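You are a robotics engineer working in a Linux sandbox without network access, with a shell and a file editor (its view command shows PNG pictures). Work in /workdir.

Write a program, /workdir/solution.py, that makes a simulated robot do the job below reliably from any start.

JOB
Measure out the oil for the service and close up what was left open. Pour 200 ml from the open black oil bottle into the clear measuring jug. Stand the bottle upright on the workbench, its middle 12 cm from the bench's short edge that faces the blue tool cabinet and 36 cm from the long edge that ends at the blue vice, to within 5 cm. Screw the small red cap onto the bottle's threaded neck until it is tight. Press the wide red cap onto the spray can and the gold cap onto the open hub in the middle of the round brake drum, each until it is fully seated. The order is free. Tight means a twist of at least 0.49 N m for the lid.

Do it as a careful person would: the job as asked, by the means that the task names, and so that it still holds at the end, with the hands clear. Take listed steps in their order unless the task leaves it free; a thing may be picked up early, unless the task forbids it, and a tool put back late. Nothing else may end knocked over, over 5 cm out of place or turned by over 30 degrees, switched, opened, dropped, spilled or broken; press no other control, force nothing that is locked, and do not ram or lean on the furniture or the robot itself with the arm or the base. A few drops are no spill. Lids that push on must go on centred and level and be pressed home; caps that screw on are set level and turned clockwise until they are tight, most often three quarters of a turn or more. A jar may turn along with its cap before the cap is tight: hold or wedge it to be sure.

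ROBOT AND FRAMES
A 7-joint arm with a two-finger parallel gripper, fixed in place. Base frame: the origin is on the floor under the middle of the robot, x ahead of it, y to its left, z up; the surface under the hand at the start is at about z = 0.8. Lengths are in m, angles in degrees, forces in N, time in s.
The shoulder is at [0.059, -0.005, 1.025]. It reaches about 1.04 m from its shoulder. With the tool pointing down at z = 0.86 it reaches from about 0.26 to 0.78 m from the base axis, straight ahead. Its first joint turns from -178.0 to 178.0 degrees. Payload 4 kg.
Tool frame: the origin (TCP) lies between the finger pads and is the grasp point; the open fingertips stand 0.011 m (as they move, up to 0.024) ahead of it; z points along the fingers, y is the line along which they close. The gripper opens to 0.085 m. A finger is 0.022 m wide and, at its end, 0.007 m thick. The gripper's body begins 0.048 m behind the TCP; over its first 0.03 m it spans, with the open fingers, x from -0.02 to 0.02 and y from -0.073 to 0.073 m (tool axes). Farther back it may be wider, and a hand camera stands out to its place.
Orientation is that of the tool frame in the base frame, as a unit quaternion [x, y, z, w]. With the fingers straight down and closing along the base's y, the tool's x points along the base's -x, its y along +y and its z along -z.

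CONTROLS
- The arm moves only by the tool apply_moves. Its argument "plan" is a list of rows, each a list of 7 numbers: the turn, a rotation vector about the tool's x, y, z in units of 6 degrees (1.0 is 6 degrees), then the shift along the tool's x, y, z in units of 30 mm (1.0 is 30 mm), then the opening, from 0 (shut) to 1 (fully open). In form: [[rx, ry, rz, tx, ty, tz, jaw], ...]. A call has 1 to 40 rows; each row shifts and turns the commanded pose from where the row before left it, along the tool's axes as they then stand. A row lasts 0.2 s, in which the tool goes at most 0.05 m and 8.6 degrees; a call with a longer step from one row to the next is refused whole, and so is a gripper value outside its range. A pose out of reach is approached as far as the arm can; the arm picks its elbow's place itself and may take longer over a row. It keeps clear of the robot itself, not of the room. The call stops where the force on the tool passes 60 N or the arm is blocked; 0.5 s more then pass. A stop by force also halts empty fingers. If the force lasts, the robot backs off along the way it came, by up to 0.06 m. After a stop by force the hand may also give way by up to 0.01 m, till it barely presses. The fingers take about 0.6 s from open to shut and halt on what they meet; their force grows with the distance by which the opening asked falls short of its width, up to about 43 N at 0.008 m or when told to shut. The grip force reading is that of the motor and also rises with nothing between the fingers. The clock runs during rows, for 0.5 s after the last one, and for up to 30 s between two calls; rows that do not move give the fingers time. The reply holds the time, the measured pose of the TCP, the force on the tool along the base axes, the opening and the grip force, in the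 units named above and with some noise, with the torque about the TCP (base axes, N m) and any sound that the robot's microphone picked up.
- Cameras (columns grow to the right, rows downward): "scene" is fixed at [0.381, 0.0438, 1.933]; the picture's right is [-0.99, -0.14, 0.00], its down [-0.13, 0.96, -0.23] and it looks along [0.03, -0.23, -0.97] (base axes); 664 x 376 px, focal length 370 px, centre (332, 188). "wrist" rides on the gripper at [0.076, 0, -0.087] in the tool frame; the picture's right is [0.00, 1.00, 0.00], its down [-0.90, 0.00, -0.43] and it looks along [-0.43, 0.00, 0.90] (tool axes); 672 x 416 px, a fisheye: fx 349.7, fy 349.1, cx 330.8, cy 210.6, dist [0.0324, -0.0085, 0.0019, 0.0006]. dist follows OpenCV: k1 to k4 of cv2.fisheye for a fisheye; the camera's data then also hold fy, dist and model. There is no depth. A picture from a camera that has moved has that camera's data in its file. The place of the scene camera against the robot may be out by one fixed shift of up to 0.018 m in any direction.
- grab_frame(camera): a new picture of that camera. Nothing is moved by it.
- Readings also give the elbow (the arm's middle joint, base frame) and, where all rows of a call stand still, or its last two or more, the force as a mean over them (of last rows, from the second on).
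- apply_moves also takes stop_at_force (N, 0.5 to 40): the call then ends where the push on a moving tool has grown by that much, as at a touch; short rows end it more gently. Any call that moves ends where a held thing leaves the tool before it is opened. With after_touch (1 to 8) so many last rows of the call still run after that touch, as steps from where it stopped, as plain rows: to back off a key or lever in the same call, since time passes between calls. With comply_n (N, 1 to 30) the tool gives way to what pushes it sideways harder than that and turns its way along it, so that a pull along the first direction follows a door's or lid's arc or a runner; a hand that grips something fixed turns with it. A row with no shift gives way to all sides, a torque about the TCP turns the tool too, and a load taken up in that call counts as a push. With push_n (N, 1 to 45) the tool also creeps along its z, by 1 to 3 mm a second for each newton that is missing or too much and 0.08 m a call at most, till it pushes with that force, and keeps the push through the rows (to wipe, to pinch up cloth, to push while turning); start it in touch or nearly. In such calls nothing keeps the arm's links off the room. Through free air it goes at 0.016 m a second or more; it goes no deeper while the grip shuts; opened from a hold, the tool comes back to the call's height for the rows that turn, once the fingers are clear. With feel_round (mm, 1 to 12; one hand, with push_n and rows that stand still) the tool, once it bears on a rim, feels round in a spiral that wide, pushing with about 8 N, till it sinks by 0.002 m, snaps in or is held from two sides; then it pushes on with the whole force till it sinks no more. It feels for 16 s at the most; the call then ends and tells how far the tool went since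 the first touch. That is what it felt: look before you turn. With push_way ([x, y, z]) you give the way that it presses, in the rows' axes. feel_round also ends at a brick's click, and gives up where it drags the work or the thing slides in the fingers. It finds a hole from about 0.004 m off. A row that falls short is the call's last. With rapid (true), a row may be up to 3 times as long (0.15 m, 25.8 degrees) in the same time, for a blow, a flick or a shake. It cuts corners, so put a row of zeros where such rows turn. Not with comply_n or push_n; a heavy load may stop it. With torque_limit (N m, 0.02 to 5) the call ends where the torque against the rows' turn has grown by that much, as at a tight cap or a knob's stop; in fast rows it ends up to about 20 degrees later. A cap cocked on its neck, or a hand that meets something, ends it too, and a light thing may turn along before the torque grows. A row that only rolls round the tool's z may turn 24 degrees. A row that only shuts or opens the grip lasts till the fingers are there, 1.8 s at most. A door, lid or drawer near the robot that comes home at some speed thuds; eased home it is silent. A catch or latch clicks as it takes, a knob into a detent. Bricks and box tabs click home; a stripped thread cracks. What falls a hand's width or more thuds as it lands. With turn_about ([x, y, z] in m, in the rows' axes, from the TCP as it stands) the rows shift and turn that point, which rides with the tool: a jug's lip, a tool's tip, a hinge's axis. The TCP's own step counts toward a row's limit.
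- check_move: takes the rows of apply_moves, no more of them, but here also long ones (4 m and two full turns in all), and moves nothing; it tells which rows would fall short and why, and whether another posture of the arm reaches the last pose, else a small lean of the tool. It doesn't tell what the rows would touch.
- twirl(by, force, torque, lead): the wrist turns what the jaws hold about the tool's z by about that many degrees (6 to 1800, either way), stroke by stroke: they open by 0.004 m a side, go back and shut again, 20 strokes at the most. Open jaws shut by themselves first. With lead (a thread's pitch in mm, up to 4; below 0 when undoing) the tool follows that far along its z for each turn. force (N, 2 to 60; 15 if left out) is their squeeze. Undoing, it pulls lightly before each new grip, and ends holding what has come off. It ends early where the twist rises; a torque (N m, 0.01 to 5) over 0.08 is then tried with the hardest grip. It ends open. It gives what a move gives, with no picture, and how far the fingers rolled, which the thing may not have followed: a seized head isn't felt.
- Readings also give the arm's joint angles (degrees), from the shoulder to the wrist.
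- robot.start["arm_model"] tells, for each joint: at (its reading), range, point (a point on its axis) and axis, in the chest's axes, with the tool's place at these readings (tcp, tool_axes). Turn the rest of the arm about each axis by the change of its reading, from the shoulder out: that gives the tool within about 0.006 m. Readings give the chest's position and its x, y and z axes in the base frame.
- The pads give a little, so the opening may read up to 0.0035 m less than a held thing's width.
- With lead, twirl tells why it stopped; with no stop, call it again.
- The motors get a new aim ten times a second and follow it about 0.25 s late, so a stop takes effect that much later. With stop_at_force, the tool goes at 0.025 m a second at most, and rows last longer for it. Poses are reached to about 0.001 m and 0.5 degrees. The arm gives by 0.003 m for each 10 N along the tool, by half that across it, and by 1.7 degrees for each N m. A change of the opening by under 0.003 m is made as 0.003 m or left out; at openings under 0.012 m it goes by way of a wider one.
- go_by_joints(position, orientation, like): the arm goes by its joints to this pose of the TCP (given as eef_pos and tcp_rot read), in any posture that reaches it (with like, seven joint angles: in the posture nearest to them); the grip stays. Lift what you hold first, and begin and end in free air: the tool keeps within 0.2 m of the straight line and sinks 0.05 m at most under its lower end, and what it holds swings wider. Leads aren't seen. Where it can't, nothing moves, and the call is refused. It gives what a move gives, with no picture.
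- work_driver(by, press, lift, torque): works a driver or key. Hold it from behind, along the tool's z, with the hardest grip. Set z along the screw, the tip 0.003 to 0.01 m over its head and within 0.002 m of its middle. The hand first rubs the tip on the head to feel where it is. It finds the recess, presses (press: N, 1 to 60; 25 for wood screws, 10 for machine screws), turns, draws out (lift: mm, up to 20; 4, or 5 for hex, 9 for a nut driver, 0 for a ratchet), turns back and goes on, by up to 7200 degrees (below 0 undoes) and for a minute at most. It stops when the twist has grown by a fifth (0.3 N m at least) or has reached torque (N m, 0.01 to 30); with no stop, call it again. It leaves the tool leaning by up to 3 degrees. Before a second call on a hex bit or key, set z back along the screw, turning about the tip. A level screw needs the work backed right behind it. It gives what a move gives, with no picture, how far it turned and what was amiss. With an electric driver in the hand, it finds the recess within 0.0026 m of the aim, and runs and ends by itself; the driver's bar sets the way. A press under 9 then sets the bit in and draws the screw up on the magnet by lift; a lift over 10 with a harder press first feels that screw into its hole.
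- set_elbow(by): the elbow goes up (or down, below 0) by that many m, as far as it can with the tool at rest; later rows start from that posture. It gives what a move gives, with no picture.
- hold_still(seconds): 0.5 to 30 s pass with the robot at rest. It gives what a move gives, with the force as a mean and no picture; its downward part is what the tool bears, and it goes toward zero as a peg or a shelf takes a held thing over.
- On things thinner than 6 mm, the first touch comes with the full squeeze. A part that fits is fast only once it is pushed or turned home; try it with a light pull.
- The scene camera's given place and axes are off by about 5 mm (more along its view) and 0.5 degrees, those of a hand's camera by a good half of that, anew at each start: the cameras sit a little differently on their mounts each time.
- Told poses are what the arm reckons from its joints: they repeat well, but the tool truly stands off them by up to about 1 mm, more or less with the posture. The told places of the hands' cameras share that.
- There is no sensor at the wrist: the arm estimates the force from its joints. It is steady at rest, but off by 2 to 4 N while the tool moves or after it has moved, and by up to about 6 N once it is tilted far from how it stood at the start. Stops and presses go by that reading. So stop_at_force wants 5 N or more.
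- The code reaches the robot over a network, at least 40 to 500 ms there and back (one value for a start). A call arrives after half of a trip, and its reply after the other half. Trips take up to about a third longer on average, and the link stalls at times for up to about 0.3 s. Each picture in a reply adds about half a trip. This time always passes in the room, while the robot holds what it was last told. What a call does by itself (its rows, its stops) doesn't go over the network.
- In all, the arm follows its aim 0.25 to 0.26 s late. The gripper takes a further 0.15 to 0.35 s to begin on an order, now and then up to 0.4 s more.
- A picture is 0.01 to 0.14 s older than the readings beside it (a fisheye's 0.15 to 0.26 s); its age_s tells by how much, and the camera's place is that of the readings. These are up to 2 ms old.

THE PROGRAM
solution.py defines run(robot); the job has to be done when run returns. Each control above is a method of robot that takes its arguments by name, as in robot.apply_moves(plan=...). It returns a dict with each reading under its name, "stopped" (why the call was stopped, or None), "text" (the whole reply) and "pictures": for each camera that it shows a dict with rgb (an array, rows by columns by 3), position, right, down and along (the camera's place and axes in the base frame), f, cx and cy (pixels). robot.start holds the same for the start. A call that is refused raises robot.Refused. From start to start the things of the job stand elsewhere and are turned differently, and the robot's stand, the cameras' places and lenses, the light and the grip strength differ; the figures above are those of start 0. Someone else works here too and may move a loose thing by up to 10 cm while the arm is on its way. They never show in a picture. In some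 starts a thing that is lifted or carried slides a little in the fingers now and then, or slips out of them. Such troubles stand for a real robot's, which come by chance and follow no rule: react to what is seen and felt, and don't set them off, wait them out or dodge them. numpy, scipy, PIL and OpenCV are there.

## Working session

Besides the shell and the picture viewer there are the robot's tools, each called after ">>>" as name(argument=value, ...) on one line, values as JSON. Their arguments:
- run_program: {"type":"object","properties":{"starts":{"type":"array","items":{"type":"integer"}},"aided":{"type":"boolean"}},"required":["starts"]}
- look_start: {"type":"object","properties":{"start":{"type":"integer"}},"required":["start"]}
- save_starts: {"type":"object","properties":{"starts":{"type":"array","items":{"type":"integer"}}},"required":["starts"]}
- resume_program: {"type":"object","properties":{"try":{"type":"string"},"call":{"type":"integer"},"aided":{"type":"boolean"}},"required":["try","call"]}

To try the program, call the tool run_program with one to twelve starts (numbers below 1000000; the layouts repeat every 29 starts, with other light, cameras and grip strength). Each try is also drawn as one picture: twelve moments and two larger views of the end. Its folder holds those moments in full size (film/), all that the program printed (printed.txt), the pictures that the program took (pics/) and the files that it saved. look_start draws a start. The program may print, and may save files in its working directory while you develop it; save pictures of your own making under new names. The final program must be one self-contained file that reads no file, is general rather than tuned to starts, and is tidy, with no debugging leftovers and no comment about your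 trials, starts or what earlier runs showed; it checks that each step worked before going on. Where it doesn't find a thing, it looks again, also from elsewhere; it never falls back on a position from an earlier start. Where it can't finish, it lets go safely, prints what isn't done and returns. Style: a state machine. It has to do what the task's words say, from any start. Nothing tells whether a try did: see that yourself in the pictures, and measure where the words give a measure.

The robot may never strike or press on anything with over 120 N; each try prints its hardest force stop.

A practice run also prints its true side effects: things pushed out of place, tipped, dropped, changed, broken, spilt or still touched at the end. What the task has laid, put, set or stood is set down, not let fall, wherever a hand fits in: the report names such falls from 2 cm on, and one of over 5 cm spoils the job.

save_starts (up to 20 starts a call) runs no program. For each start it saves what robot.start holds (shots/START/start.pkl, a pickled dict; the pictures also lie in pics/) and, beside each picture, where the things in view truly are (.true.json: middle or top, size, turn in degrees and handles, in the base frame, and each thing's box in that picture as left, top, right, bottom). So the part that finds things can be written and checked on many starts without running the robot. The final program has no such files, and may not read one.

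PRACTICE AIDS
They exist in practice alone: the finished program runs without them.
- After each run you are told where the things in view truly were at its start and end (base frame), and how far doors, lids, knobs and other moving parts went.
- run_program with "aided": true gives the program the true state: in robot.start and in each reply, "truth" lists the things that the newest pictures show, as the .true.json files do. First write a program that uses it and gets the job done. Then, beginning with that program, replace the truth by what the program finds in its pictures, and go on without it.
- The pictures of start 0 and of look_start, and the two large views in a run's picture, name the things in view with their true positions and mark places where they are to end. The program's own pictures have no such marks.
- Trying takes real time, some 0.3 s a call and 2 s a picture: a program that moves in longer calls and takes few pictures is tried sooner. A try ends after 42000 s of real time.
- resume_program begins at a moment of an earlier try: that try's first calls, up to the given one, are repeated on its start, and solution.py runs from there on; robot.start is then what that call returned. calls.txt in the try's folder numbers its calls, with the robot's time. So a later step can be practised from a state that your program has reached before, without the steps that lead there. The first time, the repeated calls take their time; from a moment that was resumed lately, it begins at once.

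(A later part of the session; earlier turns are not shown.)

View /workdir/dev/m_scene0.png

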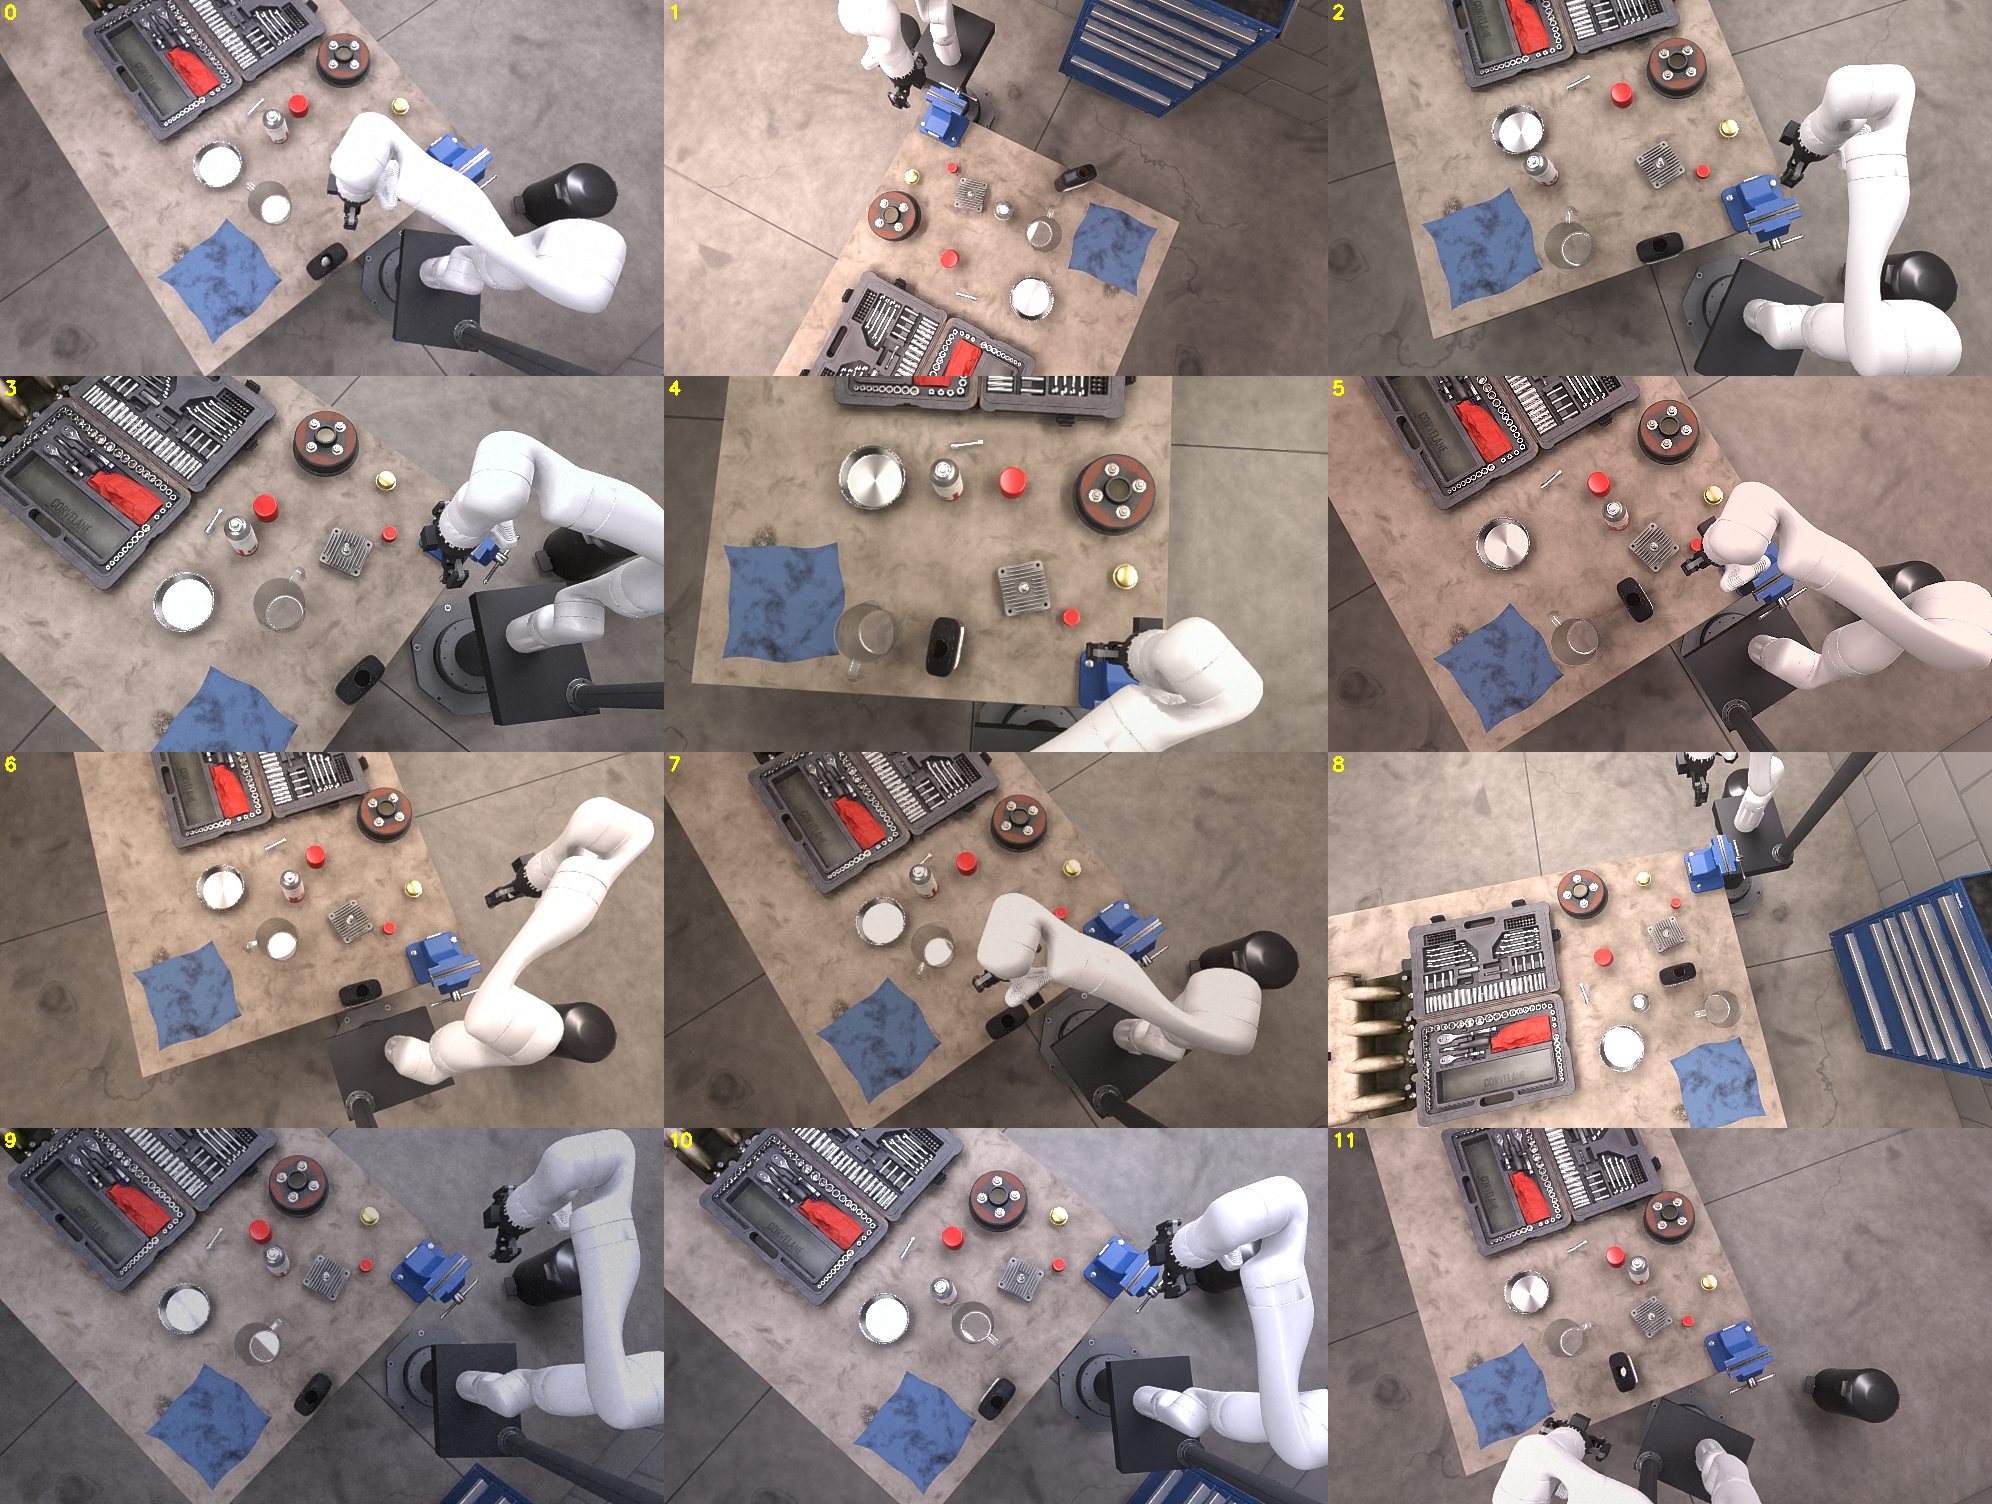

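View /workdir/dev/m_scene1.png

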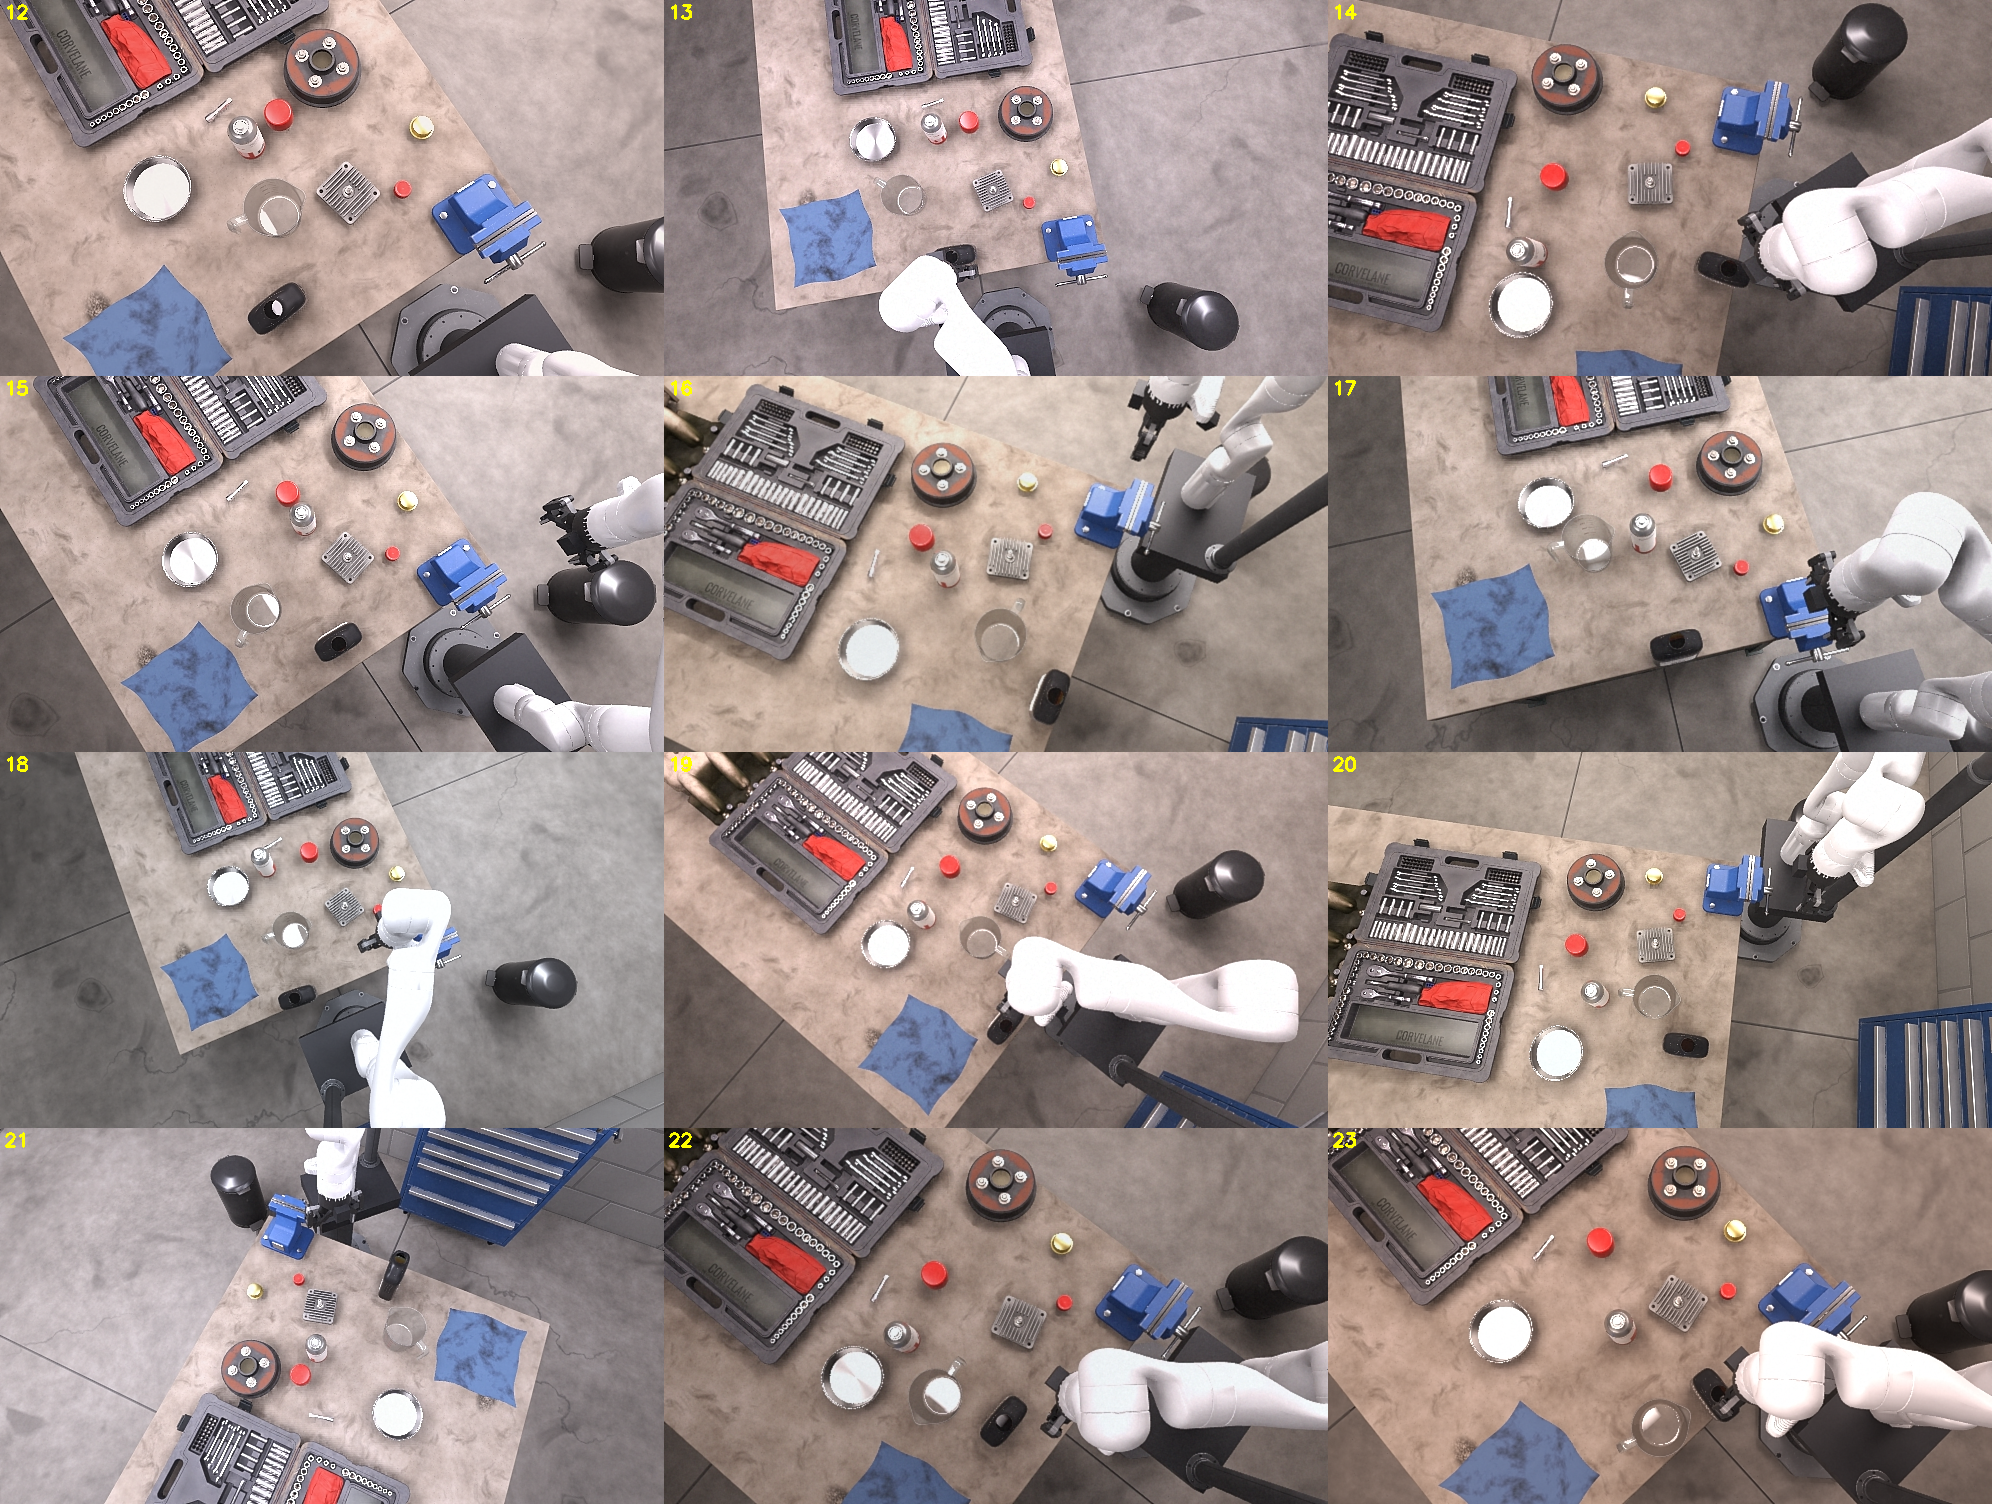

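View /workdir/dev/m_scene2.png

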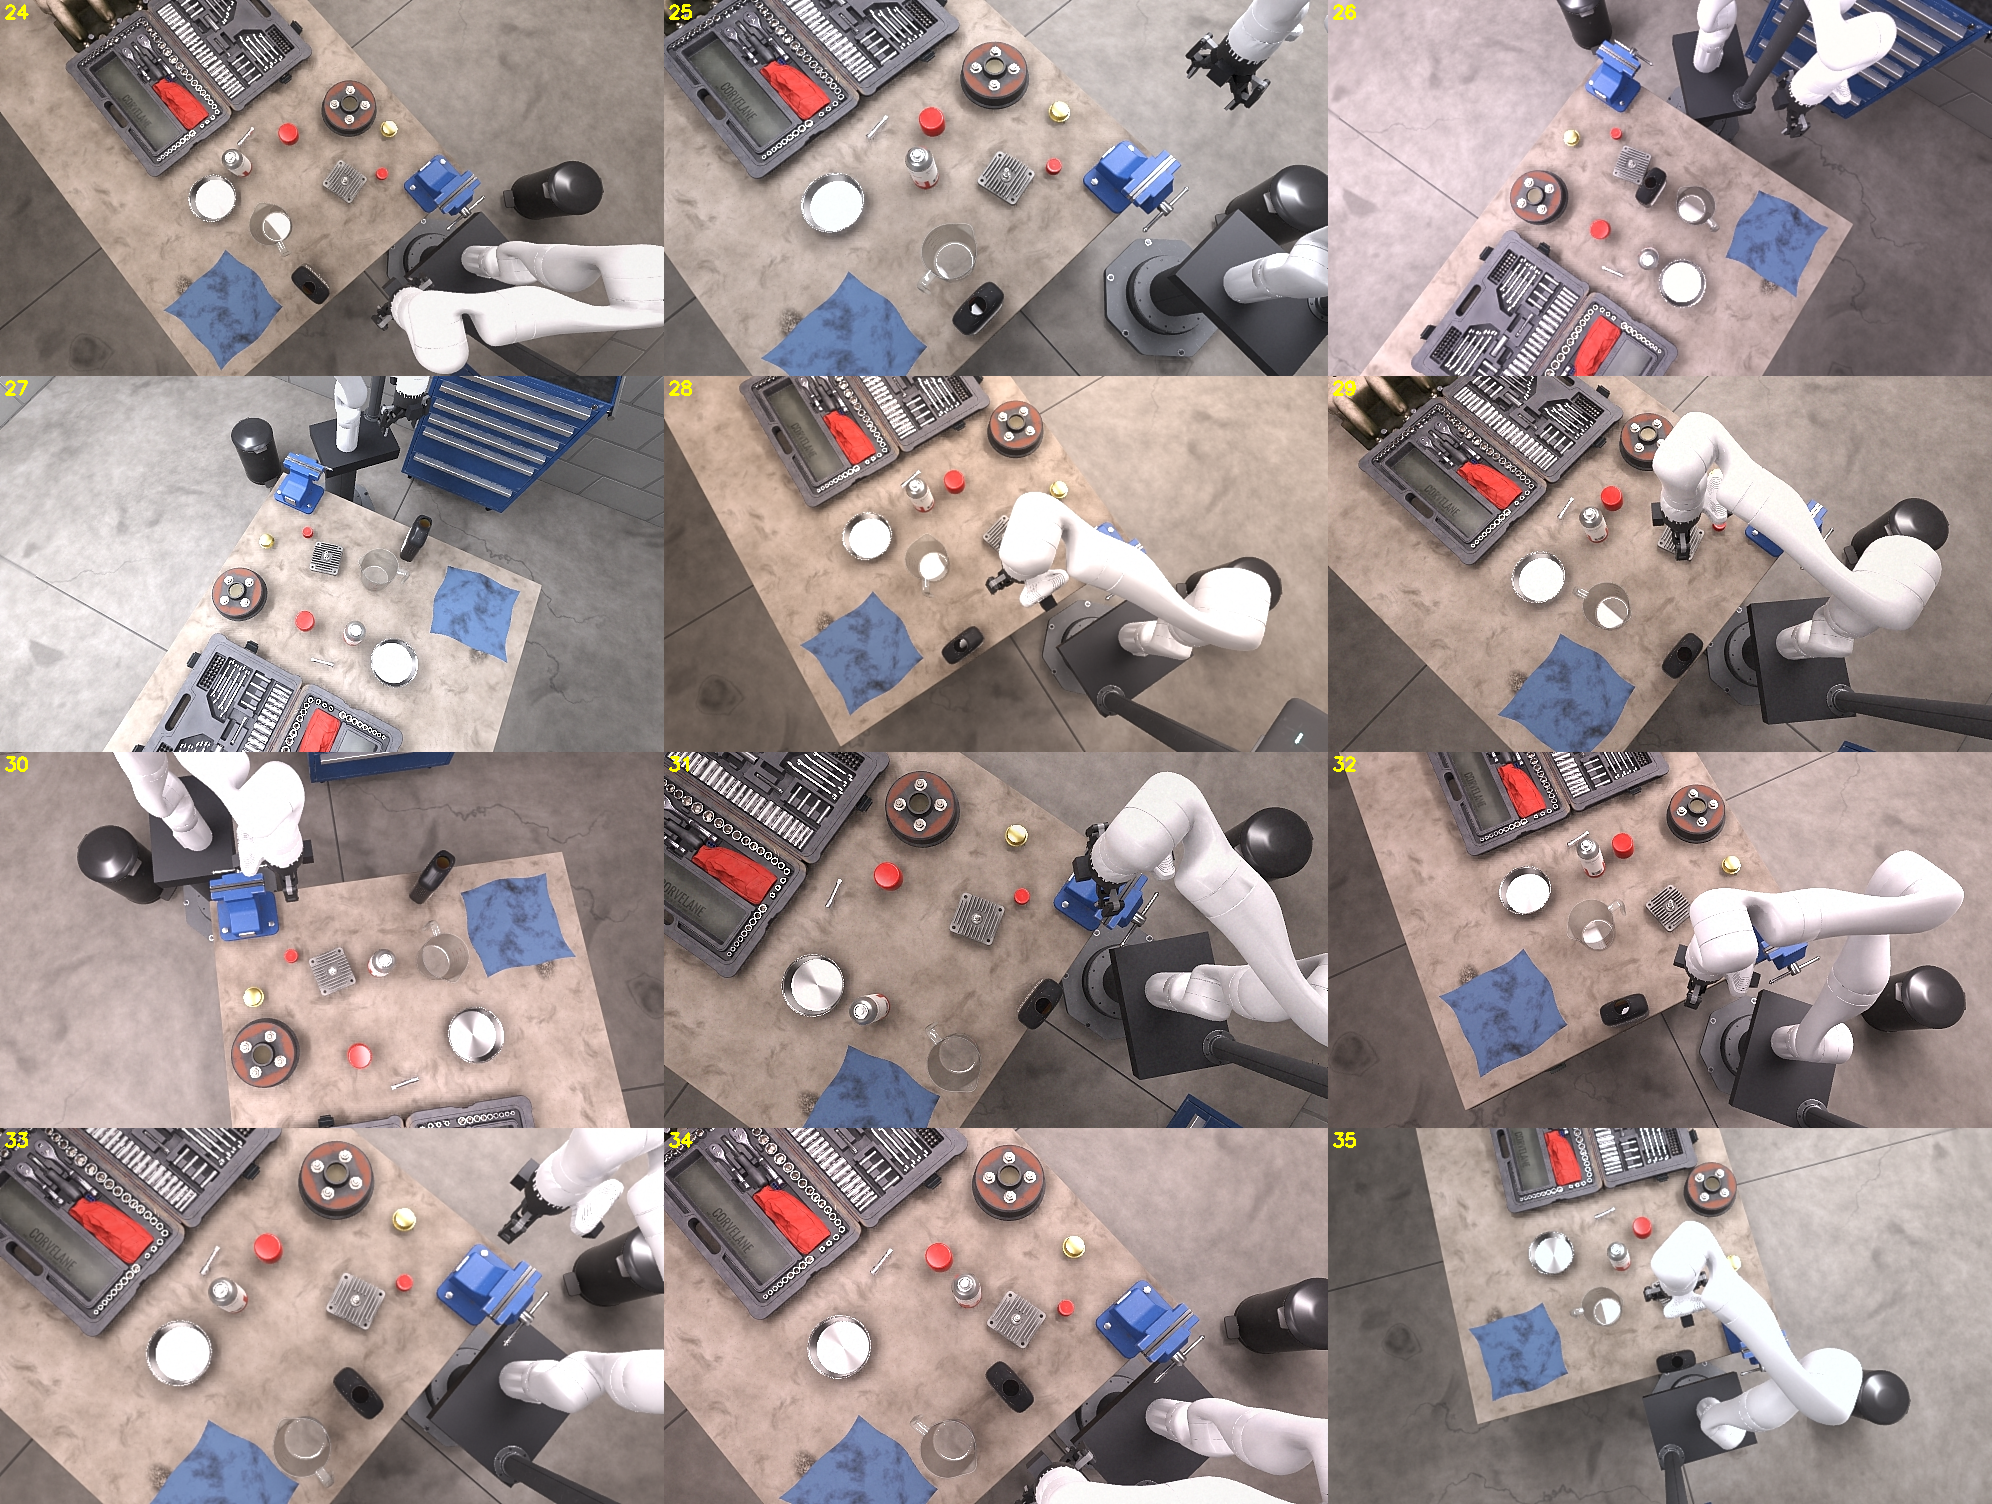

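```bash
cd /workdir && cat > dev/tr.py <<'E'
import json,pickle,numpy as np
def load(i):
    d=pickle.load(open(f'/workdir/shots/{i}/start.pkl','rb'))
    T={}
    for c in ('scene','wrist'):
        for t in json.load(open(f'/workdir/shots/{i}/pics/000_{c}.true.json'))['things']: T[t['name']]=t
    return d,T
E
python3 - <<'E'
import sys; sys.path.insert(0,'dev')
from tr import *
names=set()
for i in range(31):
    d,T=load(i); names|=set(T)
    w=T.get('workbench top')
    if not w: print(i,'nobench',{k:(v.get('centre'),v['yaw']) for k,v in T.items()}); continue
    a=np.radians(w['yaw']); R=np.array([[np.cos(a),np.sin(a)],[-np.sin(a),np.cos(a)]]); o=np.array(w['top'][:2])
    s=f"{i:2d} robot{np.round(R@-o,2)} yaw{w['yaw']:.0f} "
    for n,sh in (('motor oil bottle','B'),('measuring jug','J'),('penetrating oil can','C'),('brake drum','D'),('lid','L'),('grease cap','G'),('mower cylinder head','H')):
        if n in T:
            p=R@(np.array(T[n]['centre'][:2])-o); s+=f"{sh}({p[0]:.2f},{p[1]:.2f}"+(f",{(T[n]['yaw']-w['yaw']+180)%360-180:.0f}" if sh in 'BJ' else '')+f" r{np.hypot(*T[n]['centre'][:2]):.2f}) "
    print(s)
print(names)
seen={}
for i in range(40):
    d,T=load(i)
    for n,t in T.items(): seen.setdefault(n,set()).add((tuple(t['size']),tuple(t.get('foot_top_z',()))))
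for n in seen: print(n,seen[n])
E
```

```text
 0 robot[0.55 0.23] yaw135 B(0.28,-0.06,-90 r0.40) J(0.04,-0.09,-166 r0.61) C(-0.15,0.06 r0.72) D(-0.22,0.39 r0.79) L(0.12,0.32 r0.44) H(0.06,0.21 r0.49) 
 1 robot[0.55 0.63] yaw90 B(0.27,-0.10,135 r0.78) J(0.06,-0.08,8 r0.86) C(0.06,0.07 r0.74) D(-0.14,0.43 r0.72) L(0.12,0.32 r0.53) G(0.02,0.44 r0.56) H(0.06,0.21 r0.65) 
 2 robot[0.6  0.38] yaw135 B(0.29,0.13,-93 r0.40) J(0.20,-0.08,163 r0.61) C(-0.02,-0.11 r0.79) D(-0.21,0.36 r0.81) L(0.12,0.32 r0.48) G(0.02,0.44 r0.58) H(0.06,0.21 r0.57) 
 3 robot[0.6  0.38] yaw135 B(0.28,-0.04,82 r0.52) J(0.04,-0.00,100 r0.68) C(-0.16,0.06 r0.82) D(-0.18,0.42 r0.78) L(0.12,0.32 r0.48) H(0.06,0.21 r0.57) 
 4 robot[0.55 0.33] yaw180 B(0.20,0.05,-7 r0.45) J(0.19,-0.11,-13 r0.57) C(-0.16,0.02 r0.78) D(-0.17,0.41 r0.72) L(0.12,0.32 r0.43) G(0.02,0.44 r0.54) H(0.06,0.21 r0.50) 
 5 robot[0.55 0.33] yaw180 B(0.17,0.09,-1 r0.45) J(0.16,-0.10,-168 r0.58) C(-0.06,0.16 r0.64) D(-0.21,0.43 r0.77) L(0.12,0.32 r0.43) G(0.02,0.44 r0.54) H(0.06,0.21 r0.50) 
 6 robot[0.55 0.23] yaw180 B(0.29,0.16,-93 r0.27) J(0.07,-0.03,-93 r0.55) C(-0.09,0.07 r0.66) D(-0.25,0.44 r0.83) L(0.12,0.32 r0.44) G(0.02,0.44 r0.57) 
 7 robot[0.6  0.28] yaw180 B(0.29,-0.01,86 r0.42) J(0.02,-0.07,-58 r0.68) C(-0.19,0.02 r0.83) D(-0.20,0.39 r0.81) H(0.06,0.21 r0.54) 
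 8 robot[0.55 0.63] yaw180 B(0.06,0.05,3 r0.76) J(0.16,-0.09,-180 r0.82) C(-0.08,-0.02 r0.90) D(-0.22,0.42 r0.80) L(0.12,0.32 r0.53) G(0.02,0.44 r0.56) 
 9 robot[0.65 0.33] yaw135 B(0.27,-0.05,97 r0.54) J(0.07,-0.05,90 r0.69) C(-0.07,0.14 r0.74) D(-0.20,0.35 r0.85) L(0.12,0.32 r0.53) G(0.02,0.44 r0.64) 
10 robot[0.65 0.23] yaw135 B(0.23,-0.10,93 r0.53) J(0.07,0.01,0 r0.62) C(-0.08,0.03 r0.76) D(-0.15,0.35 r0.81) L(0.12,0.32 r0.54) 
11 robot[0.6  0.18] yaw-135 B(0.20,0.06,-2 r0.42) J(0.04,-0.05,97 r0.61) C(-0.09,0.22 r0.69) D(-0.25,0.40 r0.88) 
12 robot[0.65 0.33] yaw180 B(0.20,-0.05,95 r0.59) J(0.02,0.03,-100 r0.70) C(-0.16,0.08 r0.84) D(-0.23,0.32 r0.88) 
13 robot[0.7  0.18] yaw180 B(0.25,0.07,-91 r0.47) J(0.04,-0.07,-129 r0.71) C(-0.16,0.06 r0.87) D(-0.18,0.36 r0.90) H(0.06,0.21 r0.64) 
14 robot[0.6  0.28] yaw135 B(0.27,0.03,-6 r0.41) J(0.07,-0.01,-82 r0.60) C(-0.18,-0.03 r0.84) D(-0.22,0.43 r0.83) 
15 robot[0.65 0.43] yaw90 B(0.23,0.06,87 r0.56) J(0.06,-0.08,-59 r0.78) C(-0.09,0.16 r0.78) D(-0.20,0.44 r0.85) 
16 robot[0.55 0.63] yaw-180 B(0.28,-0.09,89 r0.77) J(0.12,0.01,82 r0.75) C(-0.07,0.10 r0.82) D(-0.21,0.37 r0.80) L(0.12,0.32 r0.53) 
17 robot[0.55 0.63] yaw90 B(0.30,0.10,-90 r0.59) J(-0.00,-0.07,-89 r0.89) C(-0.01,0.08 r0.78) D(-0.18,0.37 r0.78) Traceback (most recent call last):
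  File "<stdin>", line 7, in <module>
KeyError: 'yaw'
```

```bash
cd /workdir && python3 - <<'E'
import sys; sys.path.insert(0,'dev')
from tr import *
names=set()
for i in range(17,40):
    d,T=load(i); names|=set(T)
    w=T.get('workbench top')
    if not w: print(i,'nobench',{k:(v.get('centre'),v.get('yaw')) for k,v in T.items()}); continue
    a=np.radians(w['yaw']); R=np.array([[np.cos(a),np.sin(a)],[-np.sin(a),np.cos(a)]]); o=np.array(w['top'][:2])
    s=f"{i:2d} robot{np.round(R@-o,2)} yaw{w['yaw']:.0f} "
    for n,sh in (('motor oil bottle','B'),('measuring jug','J'),('penetrating oil can','C'),('brake drum','D'),('lid','L'),('grease cap','G'),('mower cylinder head','H')):
        if n in T:
            p=R@(np.array(T[n]['centre'][:2])-o); s+=f"{sh}({p[0]:.2f},{p[1]:.2f}"+(f",{(T[n]['yaw']-w['yaw']+180)%360-180:.0f}" if sh in 'BJ' else '')+f" r{np.hypot(*T[n]['centre'][:2]):.2f}) "
    print(s)
print(names)
seen={}
for i in range(40):
    d,T=load(i)
    for n,t in T.items(): seen.setdefault(n,set()).add((tuple(t.get('size',())),tuple(t.get('foot_top_z',()))))
for n in seen: print(n,seen[n])
d,T=load(18); print(T)
E
```

```text
17 robot[0.55 0.63] yaw90 B(0.30,0.10,-90 r0.59) J(-0.00,-0.07,-89 r0.89) C(-0.01,0.08 r0.78) D(-0.18,0.37 r0.78) 
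18 nobench {'motor oil bottle': ([0.303, 0.14, 0.911], 86.0), 'measuring jug': ([0.515, 0.093, 0.872], 83.0), 'penetrating oil can': ([0.79, 0.079, 0.881], 30.0), 'brake drum': ([0.749, -0.262, 0.834], -111.0), 'vice jaw': ([0.29, -0.35, 0.87], None), 'spark plug': ([0.54, -0.13, 0.843], -166.0), 'lid': ([0.48, -0.24, 0.811], -180.0), 'vice screw bar': ([0.215, -0.35, 0.846], None), 'mower cylinder head': ([0.54, -0.13, 0.818], -166.0)}
19 robot[0.6  0.18] yaw180 B(0.26,-0.11,88 r0.44) J(0.07,0.04,4 r0.54) C(-0.13,-0.01 r0.76) D(-0.20,0.38 r0.83) H(0.06,0.21 r0.54) 
20 robot[0.55 0.63] yaw180 B(0.18,-0.08,1 r0.80) J(0.07,0.04,-180 r0.76) C(-0.09,0.03 r0.88) D(-0.16,0.39 r0.75) L(0.12,0.32 r0.53) 
21 robot[0.6  0.38] yaw135 B(0.23,0.02,0 r0.52) J(0.06,-0.08,-119 r0.71) C(-0.09,0.15 r0.73) D(-0.22,0.33 r0.83) L(0.12,0.32 r0.48) G(0.02,0.44 r0.58) H(0.06,0.21 r0.57) 
22 robot[0.6  0.38] yaw180 B(0.18,0.00,-92 r0.57) J(0.02,-0.04,95 r0.71) C(-0.13,-0.00 r0.82) D(-0.20,0.46 r0.80) L(0.12,0.32 r0.48) H(0.06,0.21 r0.57) 
23 robot[0.65 0.43] yaw180 B(0.28,0.11,-7 r0.49) J(0.24,-0.03,-105 r0.62) C(0.02,0.06 r0.73) D(-0.16,0.43 r0.81) L(0.12,0.32 r0.54) H(0.06,0.21 r0.63) 
24 robot[0.6  0.38] yaw180 B(0.23,-0.07,-173 r0.58) J(0.04,-0.06,-13 r0.71) C(-0.20,-0.02 r0.89) D(-0.12,0.38 r0.72) 
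25 robot[0.65 0.53] yaw90 B(0.26,-0.06,-87 r0.71) J(0.13,-0.04,-81 r0.77) C(-0.08,0.06 r0.87) D(-0.17,0.39 r0.84) L(0.12,0.32 r0.57) G(0.02,0.44 r0.64) 
26 robot[0.6  0.18] yaw-135 B(0.02,0.10,-178 r0.58) J(0.05,-0.06,-103 r0.60) C(-0.16,-0.01 r0.79) D(-0.21,0.41 r0.84) 
27 robot[0.65 0.43] yaw135 B(0.24,-0.05,2 r0.63) J(0.07,0.01,-77 r0.72) C(-0.15,0.00 r0.91) D(-0.20,0.42 r0.85) 
28 robot[0.6  0.38] yaw180 B(0.27,-0.07,-85 r0.56) J(0.03,-0.04,-34 r0.71) C(-0.18,0.05 r0.85) D(-0.23,0.44 r0.83) L(0.12,0.32 r0.48) H(0.06,0.21 r0.57) 
29 robot[0.55 0.23] yaw135 B(0.28,-0.06,-90 r0.40) J(0.04,-0.09,-166 r0.61) C(-0.15,0.06 r0.72) D(-0.22,0.39 r0.79) L(-0.18,0.17 r0.73) H(0.06,0.21 r0.49) 
30 robot[0.55 0.63] yaw90 B(0.27,-0.10,135 r0.78) J(0.06,-0.08,8 r0.86) C(0.06,0.07 r0.74) D(-0.14,0.43 r0.72) L(0.12,0.32 r0.53) G(0.02,0.44 r0.56) H(0.06,0.21 r0.65) 
31 robot[0.6  0.38] yaw135 B(0.29,0.13,-93 r0.40) J(0.20,-0.08,163 r0.61) C(-0.02,-0.11 r0.79) D(-0.21,0.36 r0.81) L(0.12,0.32 r0.48) G(0.02,0.44 r0.58) H(0.06,0.21 r0.57) 
32 robot[0.6  0.38] yaw135 B(0.28,-0.04,82 r0.52) J(0.04,-0.00,100 r0.68) C(-0.16,0.06 r0.82) D(-0.18,0.42 r0.78) L(0.12,0.32 r0.48) H(0.06,0.21 r0.57) 
33 robot[0.55 0.33] yaw180 B(0.20,0.05,-7 r0.45) J(0.19,-0.11,-13 r0.57) C(-0.16,0.02 r0.78) D(-0.17,0.41 r0.72) L(0.12,0.32 r0.43) G(0.02,0.44 r0.54) H(0.06,0.21 r0.50) 
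34 robot[0.55 0.33] yaw180 B(0.17,0.09,-1 r0.45) J(0.16,-0.10,-168 r0.58) C(-0.06,0.16 r0.64) D(-0.21,0.43 r0.77) 
35 robot[0.55 0.23] yaw180 B(0.29,0.16,-93 r0.27) J(0.07,-0.03,-93 r0.55) C(-0.09,0.07 r0.66) D(-0.25,0.44 r0.83) L(-0.18,0.17 r0.73) G(0.02,0.44 r0.57) H(0.06,0.21 r0.49) 
36 robot[0.6  0.28] yaw180 B(0.29,-0.01,86 r0.42) J(0.02,-0.07,-58 r0.68) C(-0.19,0.02 r0.83) D(-0.20,0.39 r0.81) L(0.12,0.32 r0.48) H(0.06,0.21 r0.54) 
37 robot[0.55 0.63] yaw180 B(0.06,0.05,3 r0.76) J(0.16,-0.09,-180 r0.82) C(-0.08,-0.02 r0.90) D(-0.22,0.42 r0.80) L(0.12,0.32 r0.53) G(0.02,0.44 r0.56) 
38 robot[0.65 0.33] yaw135 B(0.27,-0.05,97 r0.54) J(0.07,-0.05,90 r0.69) C(-0.07,0.14 r0.74) D(-0.20,0.35 r0.85) 
39 robot[0.65 0.23] yaw135 B(0.23,-0.10,93 r0.53) J(0.07,0.01,0 r0.62) C(-0.08,0.03 r0.76) D(-0.15,0.35 r0.81) 
{'vice screw bar', 'measuring jug', 'vice jaw', 'lid', 'penetrating oil can', 'workbench top', 'grease cap', 'wheel nut', 'brake drum', 'spark plug', 'mower cylinder head', 'motor oil bottle'}
motor oil bottle {((0.117, 0.058, 0.223), (0.8, 1.023))}
measuring jug {((0.173, 0.12, 0.145), (0.8, 0.945))}
workbench top {((0.58, 0.52), ())}
penetrating oil can {((0.066, 0.066, 0.162), (0.8, 0.961))}
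brake drum {((0.188, 0.188, 0.068), (0.8, 0.868))}
spark plug {((0.02, 0.02, 0.066), (0.81, 0.876))}
mower cylinder head {((0.114, 0.104, 0.035), (0.8, 0.835))}
lid {((0.04, 0.04, 0.022), (0.8, 0.822)), ((0.066, 0.066, 0.046), (0.8, 0.845))}
vice jaw {((), ())}
vice screw bar {((), ())}
grease cap {((0.056, 0.056, 0.03), (0.8, 0.83))}
wheel nut {((0.03, 0.03, 0.012), (0.85, 0.862))}
{'motor oil bottle': {'name': 'motor oil bottle', 'centre': [0.303, 0.14, 0.911], 'size': [0.117, 0.058, 0.223], 'yaw': 86.0, 'tilt': 0, 'foot_top_z': [0.8, 1.023], 'box': [493, 68, 649, 148]}, 'measuring jug': {'name': 'measuring jug', 'centre': [0.515, 0.093, 0.872], 'size': [0.173, 0.12, 0.145], 'yaw': 83.0, 'tilt': 0, 'foot_top_z': [0.8, 0.945], 'handles': [[0.524, 0.172, 0.88]], 'box': [441, 196, 567, 316]}, 'penetrating oil can': {'name': 'penetrating oil can', 'centre': [0.79, 0.079, 0.881], 'size': [0.066, 0.066, 0.162], 'yaw': 30.0, 'tilt': 0, 'foot_top_z': [0.8, 0.961], 'box': [421, 333, 486, 421]}, 'brake drum': {'name': 'brake drum', 'centre': [0.749, -0.262, 0.834], 'size': [0.188, 0.188, 0.068], 'yaw': -111.0, 'tilt': 0, 'foot_top_z': [0.8, 0.868], 'box': [217, 295, 321, 385]}, 'vice jaw': {'name': 'vice jaw', 'centre': [0.29, -0.35, 0.87], 'moves': 'slides', 'axis': [-1.0, 0.0, 0.0], 'now': -0.0, 'shut_open': [0.0, 0.08], 'box': [74, 29, 211, 180]}, 'spark plug': {'name': 'spark plug', 'centre': [0.54, -0.13, 0.843], 'size': [0.02, 0.02, 0.066], 'yaw': -166.0, 'tilt': 0, 'foot_top_z': [0.81, 0.876], 'box': [335, 242, 349, 269]}, 'lid': {'name': 'lid', 'centre': [0.48, -0.24, 0.811], 'size': [0.04, 0.04, 0.022], 'yaw': -180.0, 'tilt': 0, 'foot_top_z': [0.8, 0.822], 'box': [252, 192, 281, 223]}, 'vice screw bar': {'name': 'vice screw bar', 'centre': [0.215, -0.35, 0.846], 'handles':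 [[0.213, -0.35, 0.846]], 'moves': 'turns', 'axis': [-1.0, 0.0, 0.0], 'pivot': [0.231, -0.35, 0.846], 'now': -0.0, 'shut_open': [0.0, 200.0], 'box': [107, 2, 231, 46]}, 'mower cylinder head': {'name': 'mower cylinder head', 'centre': [0.54, -0.13, 0.818], 'size': [0.114, 0.104, 0.035], 'yaw': -166.0, 'tilt': 0, 'foot_top_z': [0.8, 0.835], 'box': [300, 201, 382, 281]}}
```

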